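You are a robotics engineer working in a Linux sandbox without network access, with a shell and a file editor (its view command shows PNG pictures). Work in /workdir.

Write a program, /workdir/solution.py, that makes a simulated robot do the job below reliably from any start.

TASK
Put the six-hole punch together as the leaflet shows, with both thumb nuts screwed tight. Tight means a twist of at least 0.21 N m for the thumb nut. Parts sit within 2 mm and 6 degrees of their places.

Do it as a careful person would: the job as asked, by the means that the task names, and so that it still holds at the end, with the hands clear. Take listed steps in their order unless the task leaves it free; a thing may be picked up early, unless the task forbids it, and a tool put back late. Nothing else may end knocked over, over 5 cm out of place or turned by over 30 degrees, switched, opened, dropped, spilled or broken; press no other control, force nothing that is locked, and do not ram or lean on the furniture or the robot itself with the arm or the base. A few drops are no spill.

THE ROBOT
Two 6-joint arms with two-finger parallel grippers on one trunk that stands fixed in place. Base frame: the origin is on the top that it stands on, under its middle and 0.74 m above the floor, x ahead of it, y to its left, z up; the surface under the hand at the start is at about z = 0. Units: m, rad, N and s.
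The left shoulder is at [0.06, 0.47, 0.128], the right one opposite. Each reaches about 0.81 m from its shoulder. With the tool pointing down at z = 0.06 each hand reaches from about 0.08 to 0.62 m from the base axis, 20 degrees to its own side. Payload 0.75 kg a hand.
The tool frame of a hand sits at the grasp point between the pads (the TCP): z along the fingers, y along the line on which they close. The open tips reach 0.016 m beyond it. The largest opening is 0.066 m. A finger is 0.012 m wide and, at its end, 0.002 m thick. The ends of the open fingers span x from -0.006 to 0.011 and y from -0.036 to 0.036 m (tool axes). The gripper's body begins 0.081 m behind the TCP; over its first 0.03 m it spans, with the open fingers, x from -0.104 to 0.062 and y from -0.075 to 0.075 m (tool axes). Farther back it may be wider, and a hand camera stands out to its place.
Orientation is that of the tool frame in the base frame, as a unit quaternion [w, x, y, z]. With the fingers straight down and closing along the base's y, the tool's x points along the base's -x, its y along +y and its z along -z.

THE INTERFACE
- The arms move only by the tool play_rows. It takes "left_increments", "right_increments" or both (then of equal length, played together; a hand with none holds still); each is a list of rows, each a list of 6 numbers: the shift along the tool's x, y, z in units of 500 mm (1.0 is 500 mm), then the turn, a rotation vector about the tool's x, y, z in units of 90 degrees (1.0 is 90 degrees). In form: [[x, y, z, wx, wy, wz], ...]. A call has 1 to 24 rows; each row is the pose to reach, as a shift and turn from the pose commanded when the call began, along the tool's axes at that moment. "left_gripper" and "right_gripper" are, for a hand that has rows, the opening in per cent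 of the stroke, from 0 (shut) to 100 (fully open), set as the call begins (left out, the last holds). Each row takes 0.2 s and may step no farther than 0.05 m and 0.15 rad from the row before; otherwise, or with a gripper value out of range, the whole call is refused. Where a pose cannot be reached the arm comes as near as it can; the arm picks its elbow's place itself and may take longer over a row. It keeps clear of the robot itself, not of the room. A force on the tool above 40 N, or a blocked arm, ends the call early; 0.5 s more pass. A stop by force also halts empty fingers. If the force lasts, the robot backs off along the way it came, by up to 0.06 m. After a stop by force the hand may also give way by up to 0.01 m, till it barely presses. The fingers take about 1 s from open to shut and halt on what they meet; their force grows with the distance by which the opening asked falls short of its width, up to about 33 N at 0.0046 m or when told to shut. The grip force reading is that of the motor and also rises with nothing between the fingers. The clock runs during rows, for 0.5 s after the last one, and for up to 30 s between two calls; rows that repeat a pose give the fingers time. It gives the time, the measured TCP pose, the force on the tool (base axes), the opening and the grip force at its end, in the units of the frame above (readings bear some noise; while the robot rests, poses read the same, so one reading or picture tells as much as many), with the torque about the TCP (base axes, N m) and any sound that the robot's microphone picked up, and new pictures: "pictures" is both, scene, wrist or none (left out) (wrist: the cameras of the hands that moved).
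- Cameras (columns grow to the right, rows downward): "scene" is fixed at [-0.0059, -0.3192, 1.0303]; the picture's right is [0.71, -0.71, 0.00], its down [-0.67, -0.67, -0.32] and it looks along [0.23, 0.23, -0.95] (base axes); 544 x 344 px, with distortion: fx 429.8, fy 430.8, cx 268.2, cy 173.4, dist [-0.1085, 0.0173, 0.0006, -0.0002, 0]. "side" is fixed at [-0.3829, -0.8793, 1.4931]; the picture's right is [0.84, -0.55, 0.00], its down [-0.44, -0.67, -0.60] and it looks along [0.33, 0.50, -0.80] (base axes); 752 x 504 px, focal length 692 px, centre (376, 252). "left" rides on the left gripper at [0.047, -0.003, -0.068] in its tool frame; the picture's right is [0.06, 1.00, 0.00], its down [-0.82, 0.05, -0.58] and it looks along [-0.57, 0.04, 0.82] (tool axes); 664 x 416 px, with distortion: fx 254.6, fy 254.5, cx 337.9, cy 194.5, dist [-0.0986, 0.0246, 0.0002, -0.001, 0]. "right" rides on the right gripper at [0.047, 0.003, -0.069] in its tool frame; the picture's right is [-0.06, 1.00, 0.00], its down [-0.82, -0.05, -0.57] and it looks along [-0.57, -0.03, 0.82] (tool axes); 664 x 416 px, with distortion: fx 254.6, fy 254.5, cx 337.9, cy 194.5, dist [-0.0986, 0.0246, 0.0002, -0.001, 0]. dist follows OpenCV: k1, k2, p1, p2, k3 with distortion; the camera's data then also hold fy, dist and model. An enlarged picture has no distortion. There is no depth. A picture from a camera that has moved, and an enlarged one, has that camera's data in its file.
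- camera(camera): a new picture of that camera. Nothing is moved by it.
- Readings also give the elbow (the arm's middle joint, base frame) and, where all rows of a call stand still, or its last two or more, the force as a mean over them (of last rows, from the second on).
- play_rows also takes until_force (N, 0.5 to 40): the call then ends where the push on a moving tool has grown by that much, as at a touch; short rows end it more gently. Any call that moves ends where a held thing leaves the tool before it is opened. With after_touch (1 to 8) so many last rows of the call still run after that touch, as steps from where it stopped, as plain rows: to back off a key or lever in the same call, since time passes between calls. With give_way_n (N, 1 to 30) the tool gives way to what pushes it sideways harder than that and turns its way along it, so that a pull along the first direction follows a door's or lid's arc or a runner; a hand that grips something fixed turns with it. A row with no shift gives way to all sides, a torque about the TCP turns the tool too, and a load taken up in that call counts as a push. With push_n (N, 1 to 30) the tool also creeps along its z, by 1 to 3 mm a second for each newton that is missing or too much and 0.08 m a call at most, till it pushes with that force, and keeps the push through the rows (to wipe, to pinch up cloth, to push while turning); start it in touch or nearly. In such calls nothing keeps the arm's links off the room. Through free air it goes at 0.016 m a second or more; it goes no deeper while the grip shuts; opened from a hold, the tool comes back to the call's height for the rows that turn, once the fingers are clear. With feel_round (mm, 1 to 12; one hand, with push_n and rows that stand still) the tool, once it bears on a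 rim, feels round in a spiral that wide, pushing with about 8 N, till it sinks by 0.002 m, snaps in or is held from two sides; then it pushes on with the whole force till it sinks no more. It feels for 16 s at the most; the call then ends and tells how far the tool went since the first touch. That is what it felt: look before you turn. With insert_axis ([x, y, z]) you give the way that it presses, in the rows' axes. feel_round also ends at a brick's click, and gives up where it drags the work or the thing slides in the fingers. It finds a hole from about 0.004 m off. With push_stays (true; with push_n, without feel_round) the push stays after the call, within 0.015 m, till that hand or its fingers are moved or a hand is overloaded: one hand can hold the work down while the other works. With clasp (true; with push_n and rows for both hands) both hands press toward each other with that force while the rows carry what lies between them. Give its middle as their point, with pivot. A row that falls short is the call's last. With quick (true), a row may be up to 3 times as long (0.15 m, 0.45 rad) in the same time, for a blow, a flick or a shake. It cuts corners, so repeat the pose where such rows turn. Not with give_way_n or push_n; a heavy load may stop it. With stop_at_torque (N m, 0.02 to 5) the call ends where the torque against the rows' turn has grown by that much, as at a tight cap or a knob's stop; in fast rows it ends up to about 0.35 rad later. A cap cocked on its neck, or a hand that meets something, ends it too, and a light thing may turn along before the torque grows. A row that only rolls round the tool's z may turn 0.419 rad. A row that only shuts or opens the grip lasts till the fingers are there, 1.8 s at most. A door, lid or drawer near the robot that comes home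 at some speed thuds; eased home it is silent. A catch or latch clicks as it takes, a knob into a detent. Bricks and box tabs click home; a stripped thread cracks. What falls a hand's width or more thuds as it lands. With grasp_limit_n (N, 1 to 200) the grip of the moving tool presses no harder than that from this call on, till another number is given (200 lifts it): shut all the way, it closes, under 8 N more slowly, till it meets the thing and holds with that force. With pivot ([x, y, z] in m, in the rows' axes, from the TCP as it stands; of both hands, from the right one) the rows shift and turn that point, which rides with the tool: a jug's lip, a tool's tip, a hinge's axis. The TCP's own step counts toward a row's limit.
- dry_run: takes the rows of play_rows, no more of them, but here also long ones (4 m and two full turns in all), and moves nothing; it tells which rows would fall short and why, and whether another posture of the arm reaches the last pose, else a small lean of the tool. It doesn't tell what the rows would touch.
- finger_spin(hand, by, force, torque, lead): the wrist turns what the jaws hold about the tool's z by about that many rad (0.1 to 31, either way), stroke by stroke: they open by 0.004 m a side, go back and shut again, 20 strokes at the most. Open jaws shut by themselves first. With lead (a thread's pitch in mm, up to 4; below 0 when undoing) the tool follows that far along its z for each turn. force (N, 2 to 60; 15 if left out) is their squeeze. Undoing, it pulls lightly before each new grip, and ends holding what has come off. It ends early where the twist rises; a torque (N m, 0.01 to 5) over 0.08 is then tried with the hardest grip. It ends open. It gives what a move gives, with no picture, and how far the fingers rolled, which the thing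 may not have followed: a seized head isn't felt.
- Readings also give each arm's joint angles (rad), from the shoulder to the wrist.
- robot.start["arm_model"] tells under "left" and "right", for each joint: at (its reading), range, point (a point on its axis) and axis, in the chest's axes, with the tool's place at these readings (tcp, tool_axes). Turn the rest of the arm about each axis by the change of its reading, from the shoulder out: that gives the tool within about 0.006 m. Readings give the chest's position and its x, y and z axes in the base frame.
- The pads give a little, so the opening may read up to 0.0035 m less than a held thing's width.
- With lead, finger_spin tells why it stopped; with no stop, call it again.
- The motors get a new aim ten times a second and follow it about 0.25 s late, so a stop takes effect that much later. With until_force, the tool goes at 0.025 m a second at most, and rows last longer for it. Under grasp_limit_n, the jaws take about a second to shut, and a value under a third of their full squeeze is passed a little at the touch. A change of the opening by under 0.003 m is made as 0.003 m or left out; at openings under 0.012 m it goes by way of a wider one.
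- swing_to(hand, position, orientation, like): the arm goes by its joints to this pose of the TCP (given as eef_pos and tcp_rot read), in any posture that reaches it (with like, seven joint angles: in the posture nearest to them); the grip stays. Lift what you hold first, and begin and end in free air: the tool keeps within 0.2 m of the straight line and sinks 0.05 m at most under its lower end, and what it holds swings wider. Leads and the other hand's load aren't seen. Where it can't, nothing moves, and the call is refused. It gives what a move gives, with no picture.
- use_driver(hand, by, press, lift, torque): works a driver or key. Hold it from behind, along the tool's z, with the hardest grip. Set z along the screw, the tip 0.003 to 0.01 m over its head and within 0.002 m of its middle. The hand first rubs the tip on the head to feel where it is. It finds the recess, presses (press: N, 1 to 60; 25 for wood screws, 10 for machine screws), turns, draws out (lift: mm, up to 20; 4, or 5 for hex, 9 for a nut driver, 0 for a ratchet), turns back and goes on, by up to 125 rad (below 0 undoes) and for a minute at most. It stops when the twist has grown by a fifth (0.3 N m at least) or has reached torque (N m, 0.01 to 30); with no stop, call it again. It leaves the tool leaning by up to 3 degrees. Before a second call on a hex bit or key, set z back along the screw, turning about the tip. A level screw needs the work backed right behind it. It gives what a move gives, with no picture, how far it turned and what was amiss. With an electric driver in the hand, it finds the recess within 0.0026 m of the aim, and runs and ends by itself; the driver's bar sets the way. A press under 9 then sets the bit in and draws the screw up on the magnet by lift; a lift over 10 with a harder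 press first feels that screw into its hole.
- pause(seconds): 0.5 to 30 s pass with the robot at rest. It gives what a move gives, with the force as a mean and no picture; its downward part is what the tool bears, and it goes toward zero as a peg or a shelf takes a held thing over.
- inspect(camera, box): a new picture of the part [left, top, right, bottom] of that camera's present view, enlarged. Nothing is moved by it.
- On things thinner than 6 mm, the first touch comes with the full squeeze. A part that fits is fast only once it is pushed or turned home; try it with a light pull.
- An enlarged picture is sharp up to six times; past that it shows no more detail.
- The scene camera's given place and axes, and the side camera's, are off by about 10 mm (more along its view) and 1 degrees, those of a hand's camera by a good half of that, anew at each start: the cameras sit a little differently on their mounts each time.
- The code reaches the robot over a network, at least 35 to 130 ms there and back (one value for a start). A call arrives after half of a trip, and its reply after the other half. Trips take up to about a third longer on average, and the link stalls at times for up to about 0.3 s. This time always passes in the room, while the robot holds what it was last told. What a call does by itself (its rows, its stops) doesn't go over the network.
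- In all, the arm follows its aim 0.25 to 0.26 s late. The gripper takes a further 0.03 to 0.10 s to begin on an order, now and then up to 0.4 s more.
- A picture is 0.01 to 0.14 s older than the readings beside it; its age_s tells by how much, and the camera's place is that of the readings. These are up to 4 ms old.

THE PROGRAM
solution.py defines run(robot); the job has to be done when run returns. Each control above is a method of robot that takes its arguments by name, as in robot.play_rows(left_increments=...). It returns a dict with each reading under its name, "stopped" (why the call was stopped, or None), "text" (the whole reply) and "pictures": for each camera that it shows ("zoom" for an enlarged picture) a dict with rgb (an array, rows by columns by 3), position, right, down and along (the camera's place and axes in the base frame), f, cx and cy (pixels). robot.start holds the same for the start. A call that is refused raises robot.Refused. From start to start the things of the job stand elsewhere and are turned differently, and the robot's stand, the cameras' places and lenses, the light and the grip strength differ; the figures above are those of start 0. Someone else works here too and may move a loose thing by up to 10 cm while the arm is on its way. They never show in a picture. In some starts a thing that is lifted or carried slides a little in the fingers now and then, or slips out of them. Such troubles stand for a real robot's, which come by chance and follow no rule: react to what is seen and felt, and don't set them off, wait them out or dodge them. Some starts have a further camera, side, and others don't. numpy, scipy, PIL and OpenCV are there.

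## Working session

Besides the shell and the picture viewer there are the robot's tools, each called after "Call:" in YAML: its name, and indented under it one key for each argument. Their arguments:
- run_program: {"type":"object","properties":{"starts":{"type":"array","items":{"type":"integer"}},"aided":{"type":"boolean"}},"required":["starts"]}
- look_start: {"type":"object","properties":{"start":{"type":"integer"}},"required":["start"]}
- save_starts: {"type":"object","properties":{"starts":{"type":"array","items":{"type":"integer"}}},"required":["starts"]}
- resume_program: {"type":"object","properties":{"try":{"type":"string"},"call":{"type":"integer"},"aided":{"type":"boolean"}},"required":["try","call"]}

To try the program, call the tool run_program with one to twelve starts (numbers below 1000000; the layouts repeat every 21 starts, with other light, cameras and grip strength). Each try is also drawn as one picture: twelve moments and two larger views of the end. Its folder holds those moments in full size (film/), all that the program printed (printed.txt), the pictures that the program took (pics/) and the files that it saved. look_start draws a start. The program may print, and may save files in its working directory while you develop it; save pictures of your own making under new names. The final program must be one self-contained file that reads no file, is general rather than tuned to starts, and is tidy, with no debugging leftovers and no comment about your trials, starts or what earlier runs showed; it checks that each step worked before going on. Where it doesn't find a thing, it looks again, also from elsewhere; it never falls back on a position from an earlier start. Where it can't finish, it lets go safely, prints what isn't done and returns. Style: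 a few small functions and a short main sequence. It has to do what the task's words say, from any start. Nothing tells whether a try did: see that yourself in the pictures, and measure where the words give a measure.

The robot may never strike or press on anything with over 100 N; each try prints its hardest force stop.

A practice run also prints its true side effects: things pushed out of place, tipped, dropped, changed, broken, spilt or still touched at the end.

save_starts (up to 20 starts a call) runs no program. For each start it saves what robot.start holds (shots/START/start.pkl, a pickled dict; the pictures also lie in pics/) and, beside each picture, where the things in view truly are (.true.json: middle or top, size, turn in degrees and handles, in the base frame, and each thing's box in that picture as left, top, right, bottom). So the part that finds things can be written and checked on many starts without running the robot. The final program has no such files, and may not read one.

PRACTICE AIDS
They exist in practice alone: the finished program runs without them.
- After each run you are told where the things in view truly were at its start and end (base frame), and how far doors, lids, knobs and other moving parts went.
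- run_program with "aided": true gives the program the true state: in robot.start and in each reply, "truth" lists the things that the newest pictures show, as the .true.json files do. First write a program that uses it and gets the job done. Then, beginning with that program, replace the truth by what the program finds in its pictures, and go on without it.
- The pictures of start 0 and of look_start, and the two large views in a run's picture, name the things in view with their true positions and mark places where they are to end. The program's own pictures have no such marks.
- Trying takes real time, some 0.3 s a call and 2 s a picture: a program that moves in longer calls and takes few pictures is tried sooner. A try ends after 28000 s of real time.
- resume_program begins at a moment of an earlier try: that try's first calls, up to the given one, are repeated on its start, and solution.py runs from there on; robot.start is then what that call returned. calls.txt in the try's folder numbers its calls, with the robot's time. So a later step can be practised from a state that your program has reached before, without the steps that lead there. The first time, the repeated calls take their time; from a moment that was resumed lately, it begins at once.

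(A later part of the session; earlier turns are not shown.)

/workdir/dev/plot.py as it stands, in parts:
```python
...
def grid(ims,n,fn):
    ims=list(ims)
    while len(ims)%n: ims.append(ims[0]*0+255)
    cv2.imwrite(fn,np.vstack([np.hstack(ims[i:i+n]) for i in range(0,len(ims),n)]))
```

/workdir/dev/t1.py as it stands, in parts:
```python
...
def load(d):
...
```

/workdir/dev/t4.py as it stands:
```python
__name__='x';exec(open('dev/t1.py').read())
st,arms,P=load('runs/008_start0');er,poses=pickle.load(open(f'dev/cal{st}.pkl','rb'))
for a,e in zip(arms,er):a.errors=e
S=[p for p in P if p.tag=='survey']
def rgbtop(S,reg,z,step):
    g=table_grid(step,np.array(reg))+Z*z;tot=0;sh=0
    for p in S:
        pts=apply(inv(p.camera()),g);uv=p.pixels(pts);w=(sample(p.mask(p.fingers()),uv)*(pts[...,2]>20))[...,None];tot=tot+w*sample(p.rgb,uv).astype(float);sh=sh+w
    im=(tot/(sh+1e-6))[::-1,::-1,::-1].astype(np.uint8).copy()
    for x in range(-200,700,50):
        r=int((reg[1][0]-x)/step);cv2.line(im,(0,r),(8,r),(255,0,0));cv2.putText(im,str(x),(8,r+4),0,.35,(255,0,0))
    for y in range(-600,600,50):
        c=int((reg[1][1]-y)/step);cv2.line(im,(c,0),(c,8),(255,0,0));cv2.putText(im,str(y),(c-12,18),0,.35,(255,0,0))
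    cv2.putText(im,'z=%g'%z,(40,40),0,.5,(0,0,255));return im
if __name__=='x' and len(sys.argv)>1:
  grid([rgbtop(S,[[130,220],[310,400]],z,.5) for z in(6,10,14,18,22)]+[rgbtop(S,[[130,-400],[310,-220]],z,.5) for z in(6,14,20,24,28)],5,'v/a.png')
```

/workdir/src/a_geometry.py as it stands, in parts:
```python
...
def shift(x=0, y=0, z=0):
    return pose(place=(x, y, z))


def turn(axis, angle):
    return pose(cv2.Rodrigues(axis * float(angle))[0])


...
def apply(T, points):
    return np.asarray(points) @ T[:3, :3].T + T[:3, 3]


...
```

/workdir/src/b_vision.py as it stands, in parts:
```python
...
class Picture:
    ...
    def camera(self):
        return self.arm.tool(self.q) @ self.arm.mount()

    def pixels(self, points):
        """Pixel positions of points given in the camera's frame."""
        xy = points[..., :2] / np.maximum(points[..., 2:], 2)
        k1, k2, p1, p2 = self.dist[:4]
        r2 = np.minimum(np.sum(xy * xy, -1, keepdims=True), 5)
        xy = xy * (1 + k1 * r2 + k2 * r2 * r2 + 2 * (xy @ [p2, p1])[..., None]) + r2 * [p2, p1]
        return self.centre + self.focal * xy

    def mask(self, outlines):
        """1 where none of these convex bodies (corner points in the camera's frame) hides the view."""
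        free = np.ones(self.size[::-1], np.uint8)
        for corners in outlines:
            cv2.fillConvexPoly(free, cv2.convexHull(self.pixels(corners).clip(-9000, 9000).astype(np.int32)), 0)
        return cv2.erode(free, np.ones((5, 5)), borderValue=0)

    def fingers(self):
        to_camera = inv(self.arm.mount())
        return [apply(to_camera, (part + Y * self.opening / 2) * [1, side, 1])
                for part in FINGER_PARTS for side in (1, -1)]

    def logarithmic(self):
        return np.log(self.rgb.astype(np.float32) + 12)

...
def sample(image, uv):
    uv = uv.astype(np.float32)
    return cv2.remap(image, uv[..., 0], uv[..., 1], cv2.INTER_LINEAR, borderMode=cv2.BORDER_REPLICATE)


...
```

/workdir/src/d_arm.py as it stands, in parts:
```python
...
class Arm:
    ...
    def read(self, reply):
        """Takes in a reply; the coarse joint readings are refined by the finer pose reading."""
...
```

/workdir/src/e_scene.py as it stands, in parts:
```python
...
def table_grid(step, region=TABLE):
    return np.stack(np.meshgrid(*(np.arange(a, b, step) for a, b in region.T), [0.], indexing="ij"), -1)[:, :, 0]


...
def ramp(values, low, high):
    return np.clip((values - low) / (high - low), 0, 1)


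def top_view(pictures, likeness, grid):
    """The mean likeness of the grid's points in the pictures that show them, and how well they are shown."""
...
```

View /workdir/v/a.png

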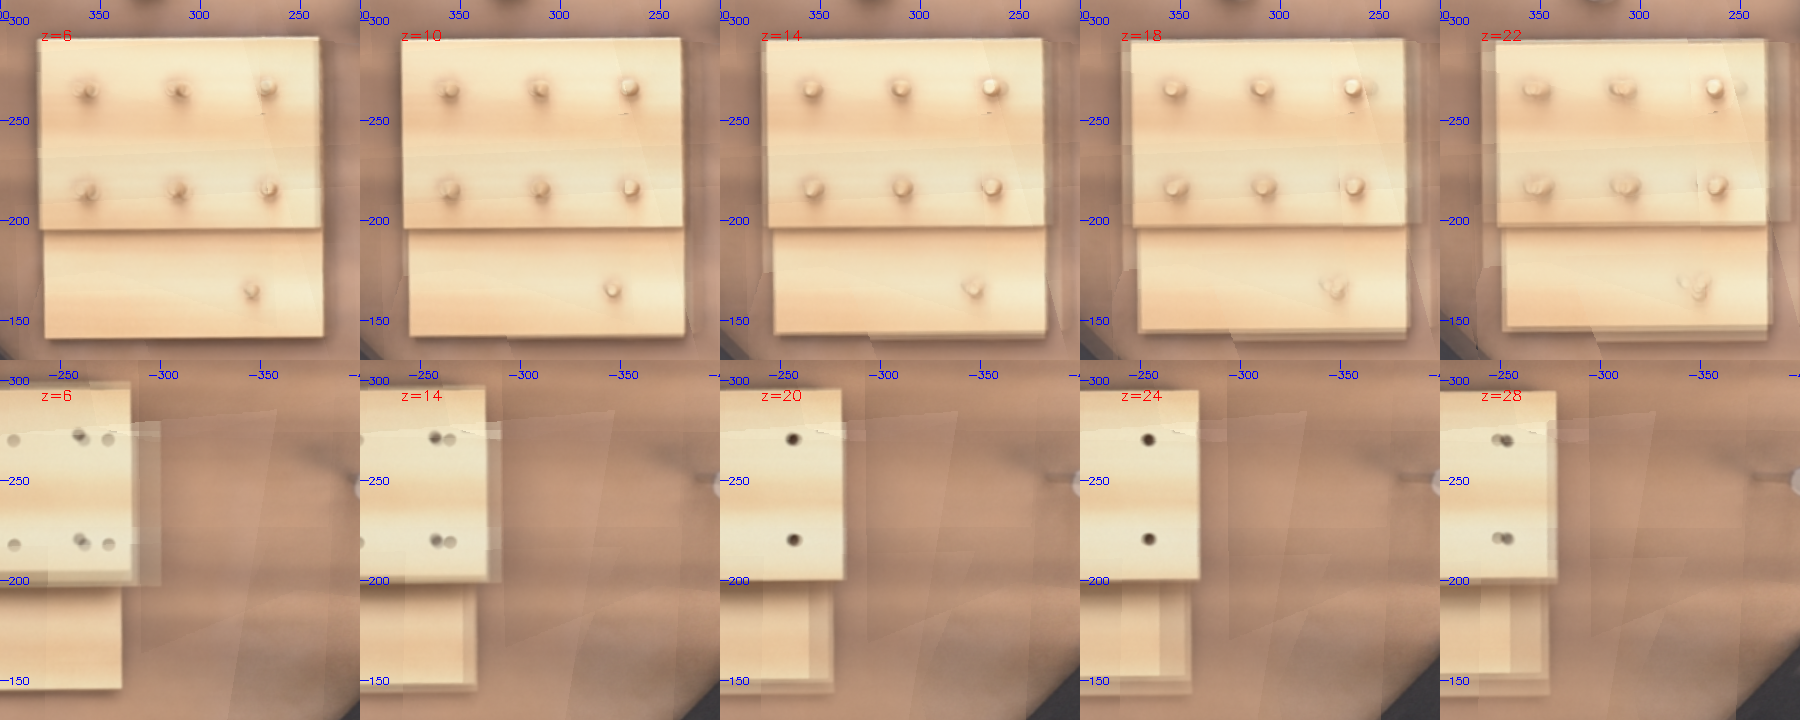

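```bash
cd /workdir; cat > dev/t5.py <<'E'
import sys;sys.argv=sys.argv[:1];exec(open('dev/t4.py').read())
def poly(im,p,pts,c,closed=True):
    P_=apply(inv(p.camera()),pts)
    if (P_[:,2]>10).all(): cv2.polylines(im,[(p.pixels(P_)*8).astype(np.int32)],closed,c,1,cv2.LINE_AA,3)
ims=[]
for p in [S[i] for i in(7,6,20,21,1,10)]:
    im=p.rgb[:,:,::-1].copy()
    for (r,z),c in zip(((55,0),(55,30),(45,60),(45,100),(30,140),(30,180),(15,220)),COL): poly(im,p,arc([0,0,z],r,X,40)[:,:3],c)
    for s in(1,-1):
        for (r,z),c in zip(((110,0),(110,10),(70,50),(70,100)),COL): poly(im,p,arc([60,470*s,z],r,X,40)[:,:3],c)
    ims.append(im)
grid(ims,3,'v/a.png')
E
export OMP_NUM_THREADS=1; python3 dev/t5.py; python3 -c "
import cv2,numpy as np
a=[cv2.imread(f'shots/{s}/pics/000_side.png') for s in range(20)];a=[x for x in a if x is not None];print(len(a))
import json
print([ (s) for s in range(20) if cv2.imread(f'shots/{s}/pics/000_side.png') is not None])
" 2>/dev/null
```

```text
20
[0, 1, 2, 3, 4, 5, 6, 7, 8, 9, 10, 11, 12, 13, 14, 15, 16, 17, 18, 19]
```

View /workdir/v/a.png

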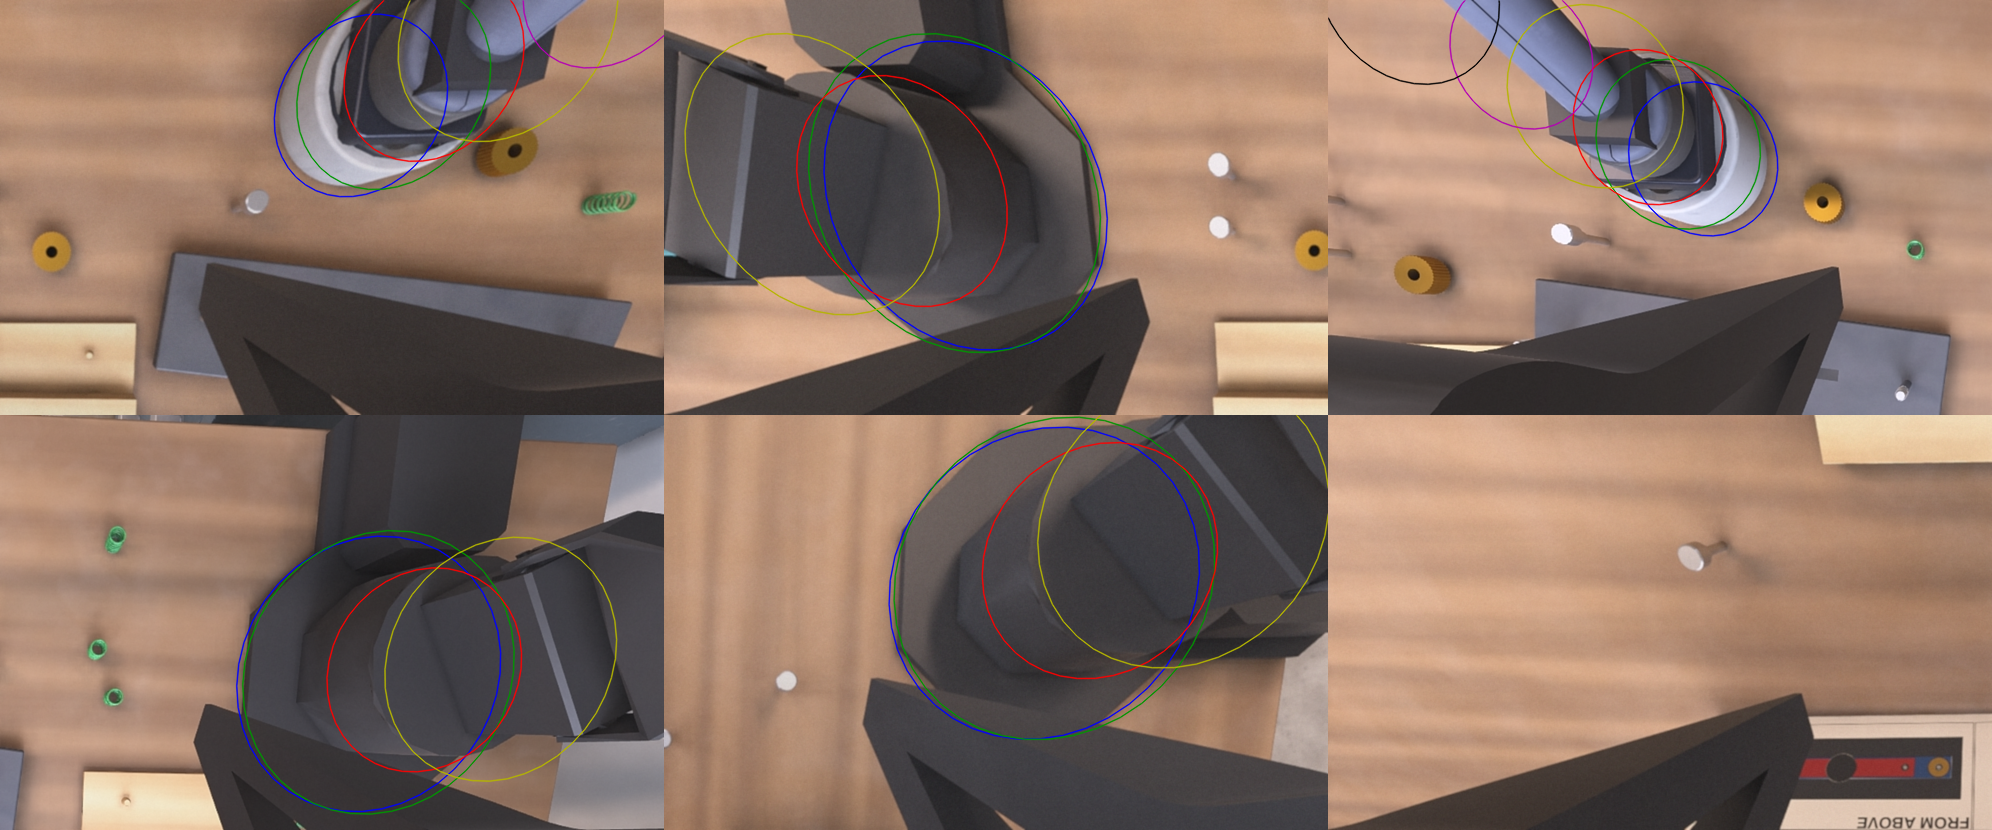

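View /workdir/runs/008_start9/film.png

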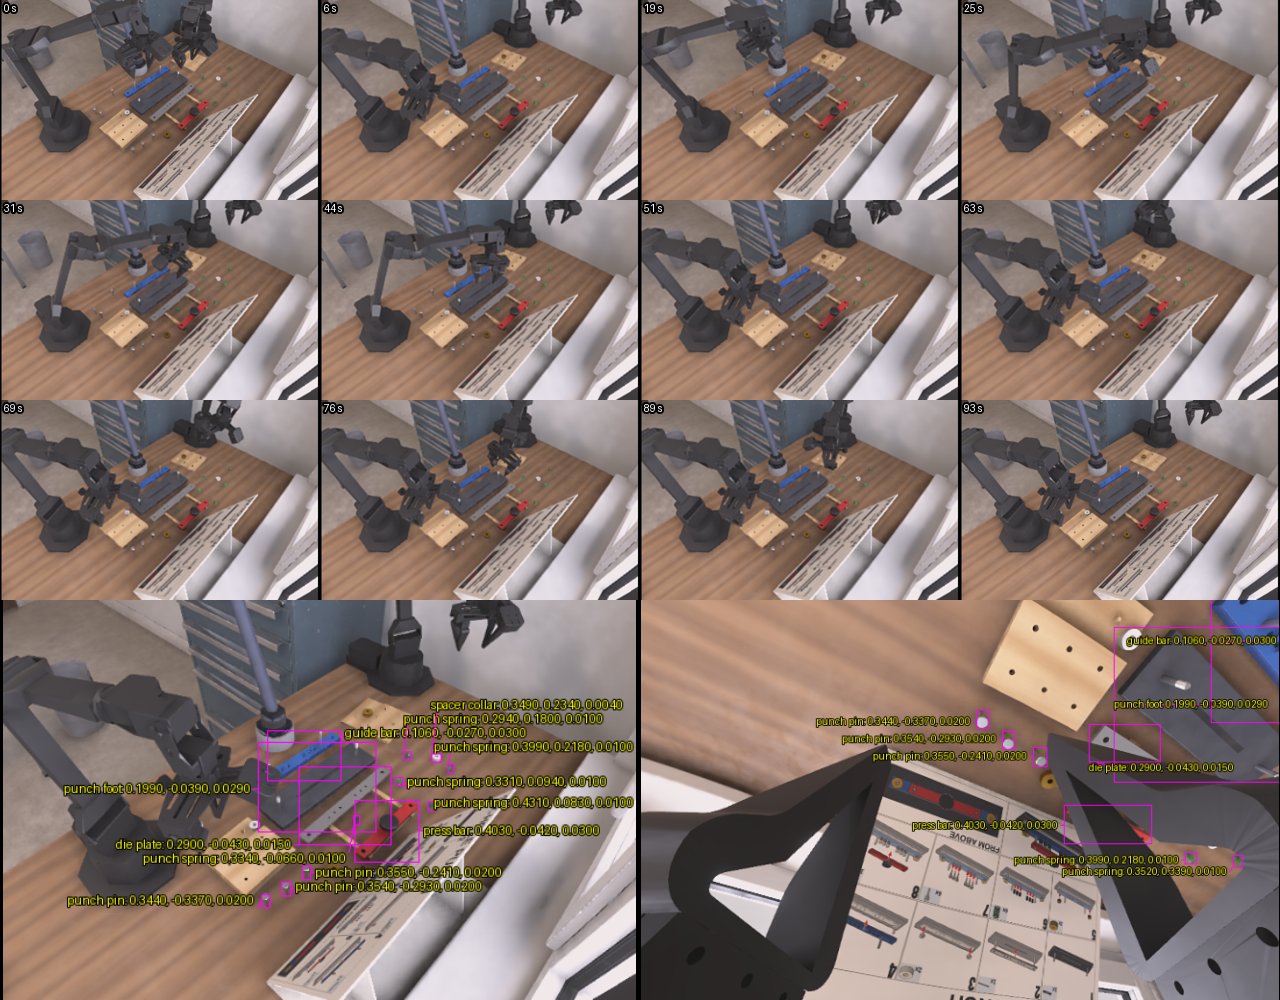

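```bash
cd /workdir; cat > dev/t6.py <<'E'
import sys;sys.argv=sys.argv[:1];exec(open('dev/t4.py').read())
from scipy.optimize import minimize
G=[cv2.GaussianBlur(p.logarithmic().mean(2),(0,0),1.5) for p in S];G=[g-cv2.GaussianBlur(g,(0,0),25) for g in G];M=[p.mask(p.fingers()) for p in S];Cm=[inv(p.camera()) for p in S]
def plane(x): return shift(x[0],-195,0)@turn(Z,x[1]/200)@turn(Y,-x[2]/100)
def views(x,g,I):
    W=apply(plane(x),g)
    for p,c,m,i in zip(S,Cm,M,I):
        pts=apply(c,W);uv=p.pixels(pts);yield sample(m,uv)*(pts[...,2]>20),sample(i,uv)
g=table_grid(2,np.array([[10,-200],[200,200]]))
def cost(x):
    V=list(views(x,g,G));w=np.array([v[0] for v in V]);a=np.array([v[1] for v in V]);m=(w*a).sum(0)/(w.sum(0)+1e-6);return (w*(a-m)**2).sum()/(w*a*a)[:,w.sum(0)>1].sum()
x=min(([a,b,c] for a in(440,447,454,461) for b in(4,8) for c in(80,88,96,104,112)),key=cost);o=minimize(cost,x,method='Nelder-Mead',options=dict(maxfev=120,initial_simplex=np.vstack([x,x+np.eye(3)*3])));print(o.x,o.fun,np.degrees(o.x[2]/100))
g=table_grid(1,np.array([[-30,-250],[470,250]]));V=list(views(o.x,g,[p.rgb for p in S]));w=np.array([v[0] for v in V])[...,None];im=((w*np.array([v[1] for v in V],float)).sum(0)/(w.sum(0)+1e-6))[::-1,::-1,::-1].astype(np.uint8).copy()
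im=cv2.resize(im,None,fx=2,fy=2)
for v in range(0,470,50): cv2.putText(im,'-%d'%v,(0,(470-v)*2+4),0,.4,(255,0,0))
for v in range(-200,250,50): cv2.putText(im,'|%d'%v,((250-v)*2-2,990),0,.4,(255,0,0))
cv2.imwrite('v/a.png',im)
E
export OMP_NUM_THREADS=1; python3 dev/t6.py
```

```text
[449.95   8.06 104.8 ] 0.04606881475582809 60.043278297064546
```

View /workdir/v/a.png

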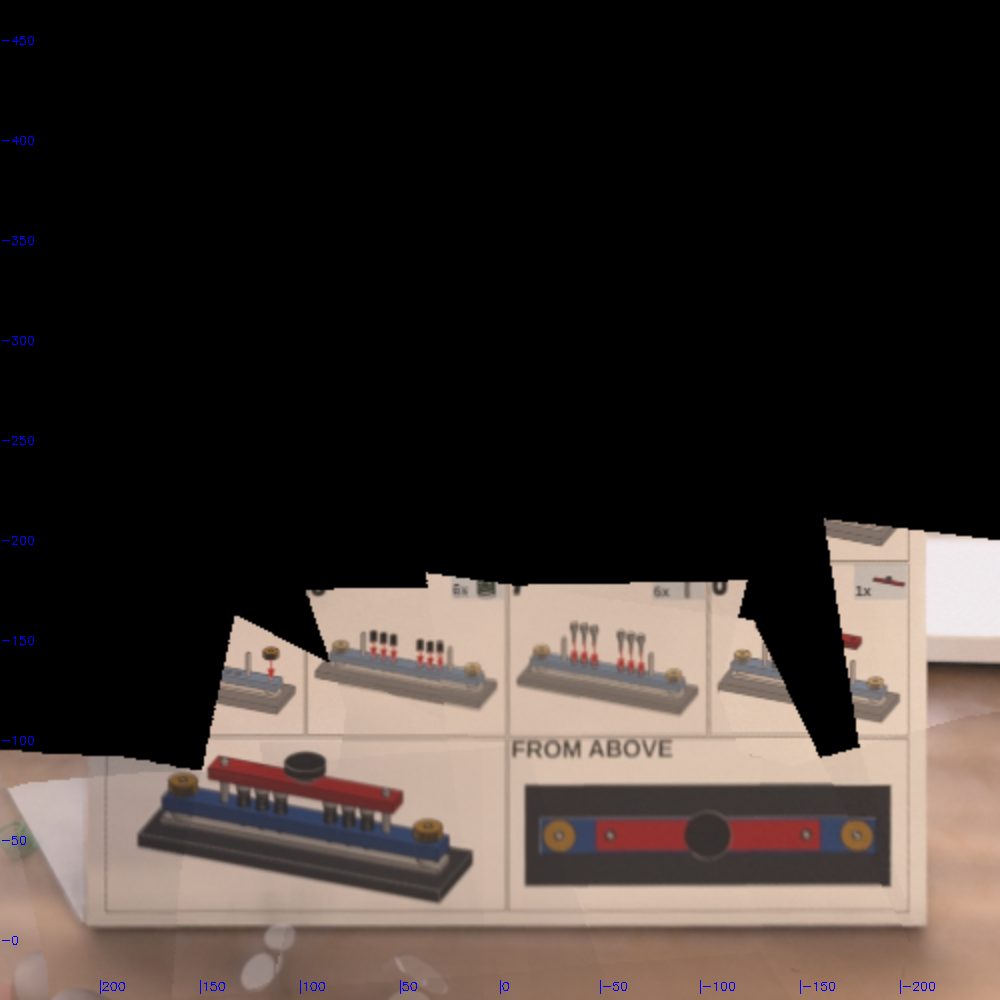

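```bash
cd /workdir
python3 - <<'E'
import pickle,cv2,numpy as np
exec(open('dev/plot.py').read())
L=pickle.load(open('runs/005_start14/log.pkl','rb'))
print([(i,l['tag'],l['box']) for i,l in enumerate(L) if 'pic' in l and l['box']])
ims=[cv2.resize(l['pic']['rgb'][:,:,::-1],(498,312),interpolation=cv2.INTER_AREA) for l in L if 'pic' in l and l['box']]
grid(ims[:16],4,'v/a.png')
E
```

```text
[(1, 'pinz', [253, 94, 423, 201]), (3, 'pinz', [256, 84, 426, 190]), (5, 'studz', [254, 87, 424, 193]), (7, 'studz', [256, 90, 426, 196]), (9, 'diez', [176, 91, 346, 197]), (10, 'diez', [352, 82, 522, 188]), (12, 'guidez', [270, 77, 400, 158]), (13, 'guidez', [188, 96, 318, 177]), (14, 'guidez', [119, 88, 249, 169]), (15, 'guidez', [217, 164, 347, 245]), (16, 'guidez', [349, 167, 479, 249]), (18, 'nutz', [248, 51, 448, 177]), (20, 'springz', [268, 107, 398, 189]), (22, 'springz', [266, 111, 396, 193]), (24, 'collarz', [248, 84, 418, 191])]
```

View /workdir/v/a.png

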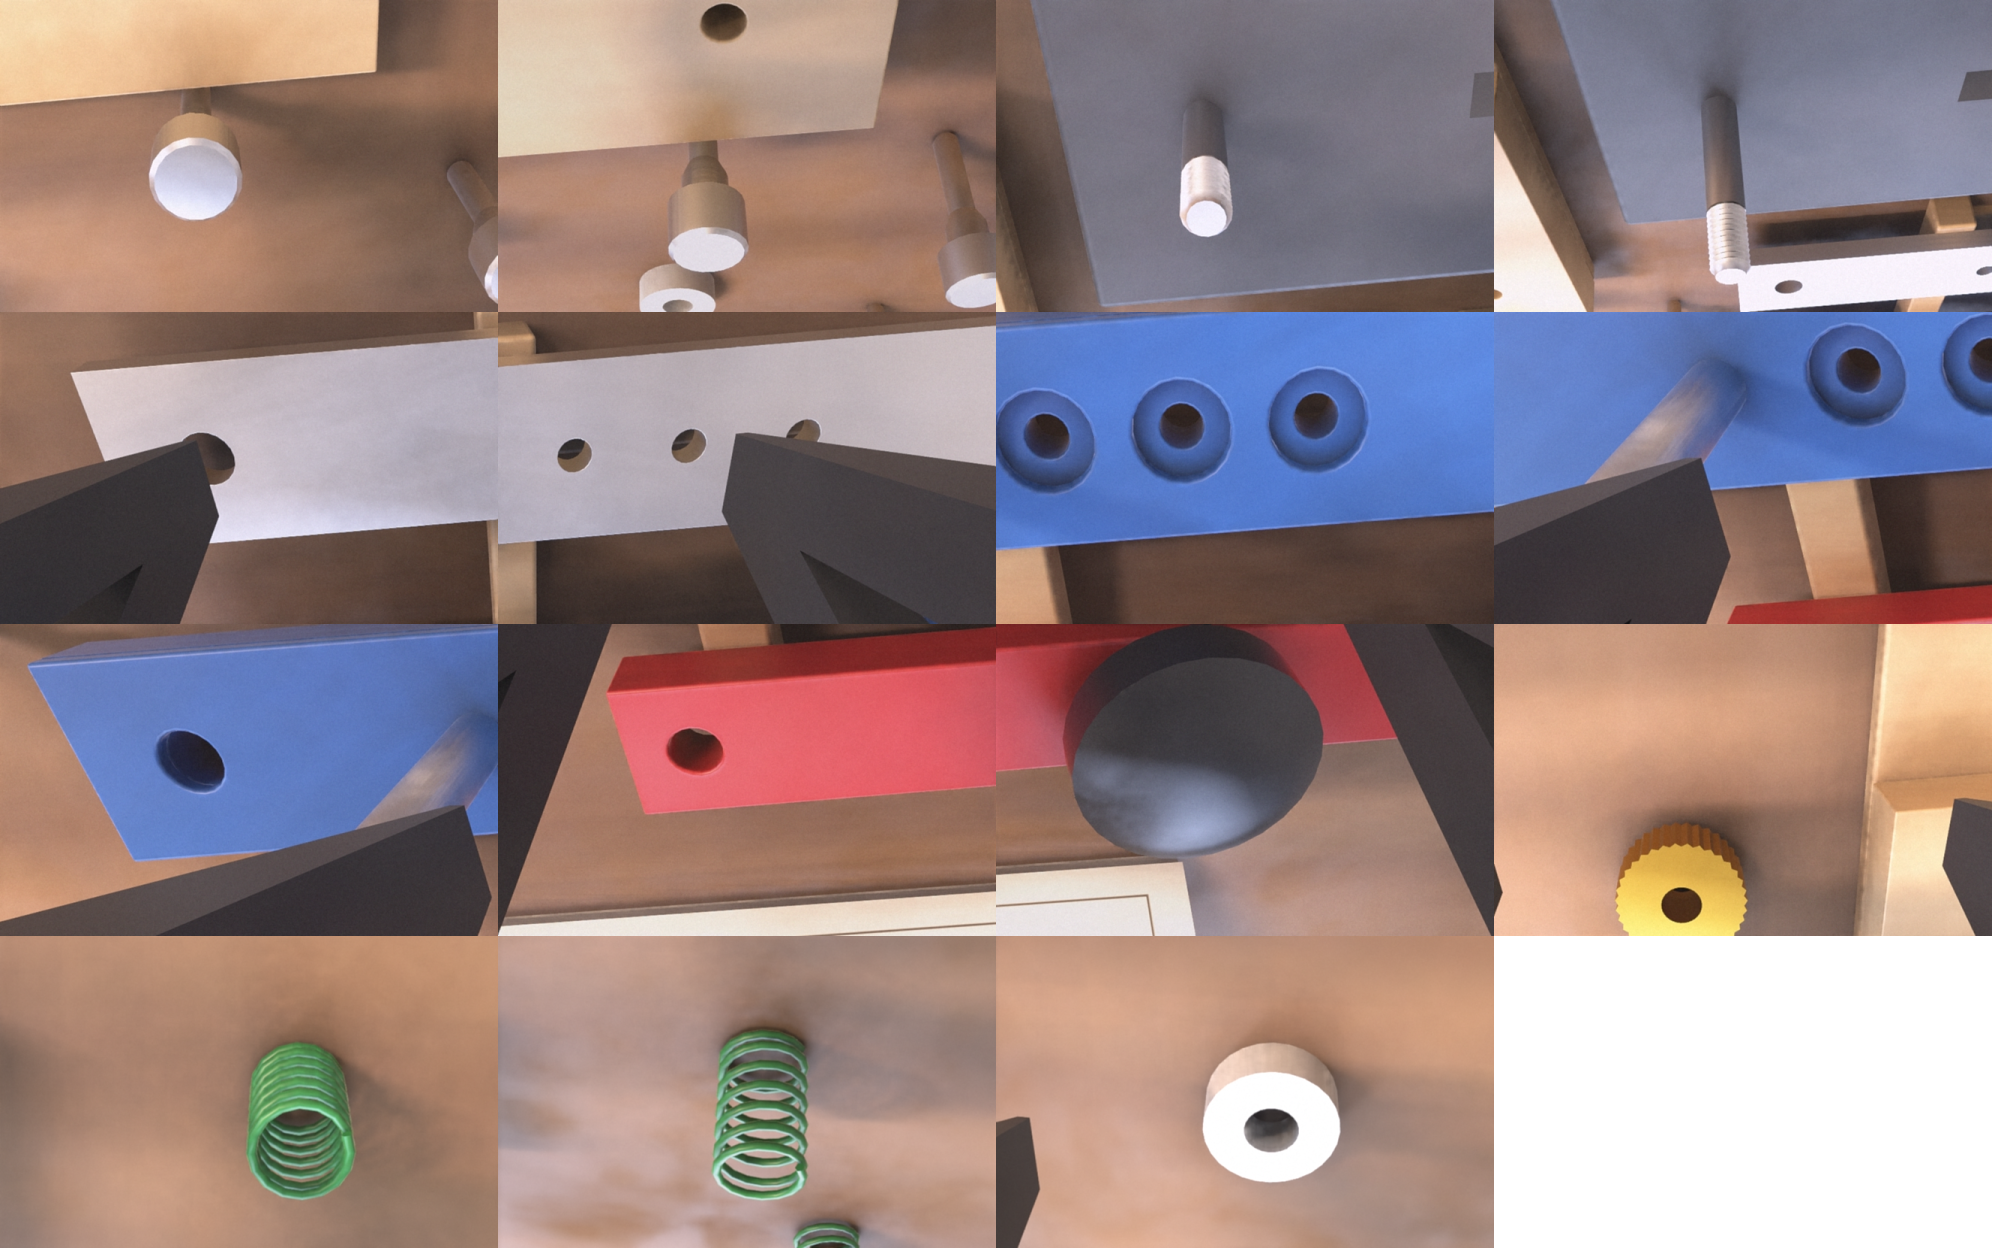

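```bash
cd /workdir; cat > dev/t7.py <<'E'
__name__='x';exec(open('dev/t1.py').read())
ims=[]
for d in sorted(glob.glob('runs/008_*')):
    st,arms,P=load(d);er,poses=pickle.load(open(f'dev/cal{st}.pkl','rb'))
    for a,e in zip(arms,er):a.errors=e
    S=[p for p in P if p.tag=='survey'];reg=np.array([[-60,-470],[520,470]])
    def tv(f,z): return top_view(S,f,table_grid(1.5,reg)+Z*z)[0]
    pin=tv(lambda c,g,l:ramp(c,.1,.3),40);nut=tv(lambda c,g,l:ramp(c,-.2,-.4)*ramp(g,-.05,.05),18);spr=tv(lambda c,g,l:ramp(g,.1,.25)*ramp(c,-.2,0),10);wd=tv(lambda c,g,l:ramp(l,0,.25)*ramp(g,.01,.04)*ramp(c,.35,.25)*ramp(c,-.3,-.2),12)
    im=np.stack([pin,np.maximum(spr,wd*.6),np.maximum(nut,wd*.6)],-1);ims.append((im[::-1,::-1].clip(0,1)*255).astype(np.uint8))
grid(ims,2,'v/a.png')
E
export OMP_NUM_THREADS=1; python3 dev/t7.py
```

```text
(no output)
```

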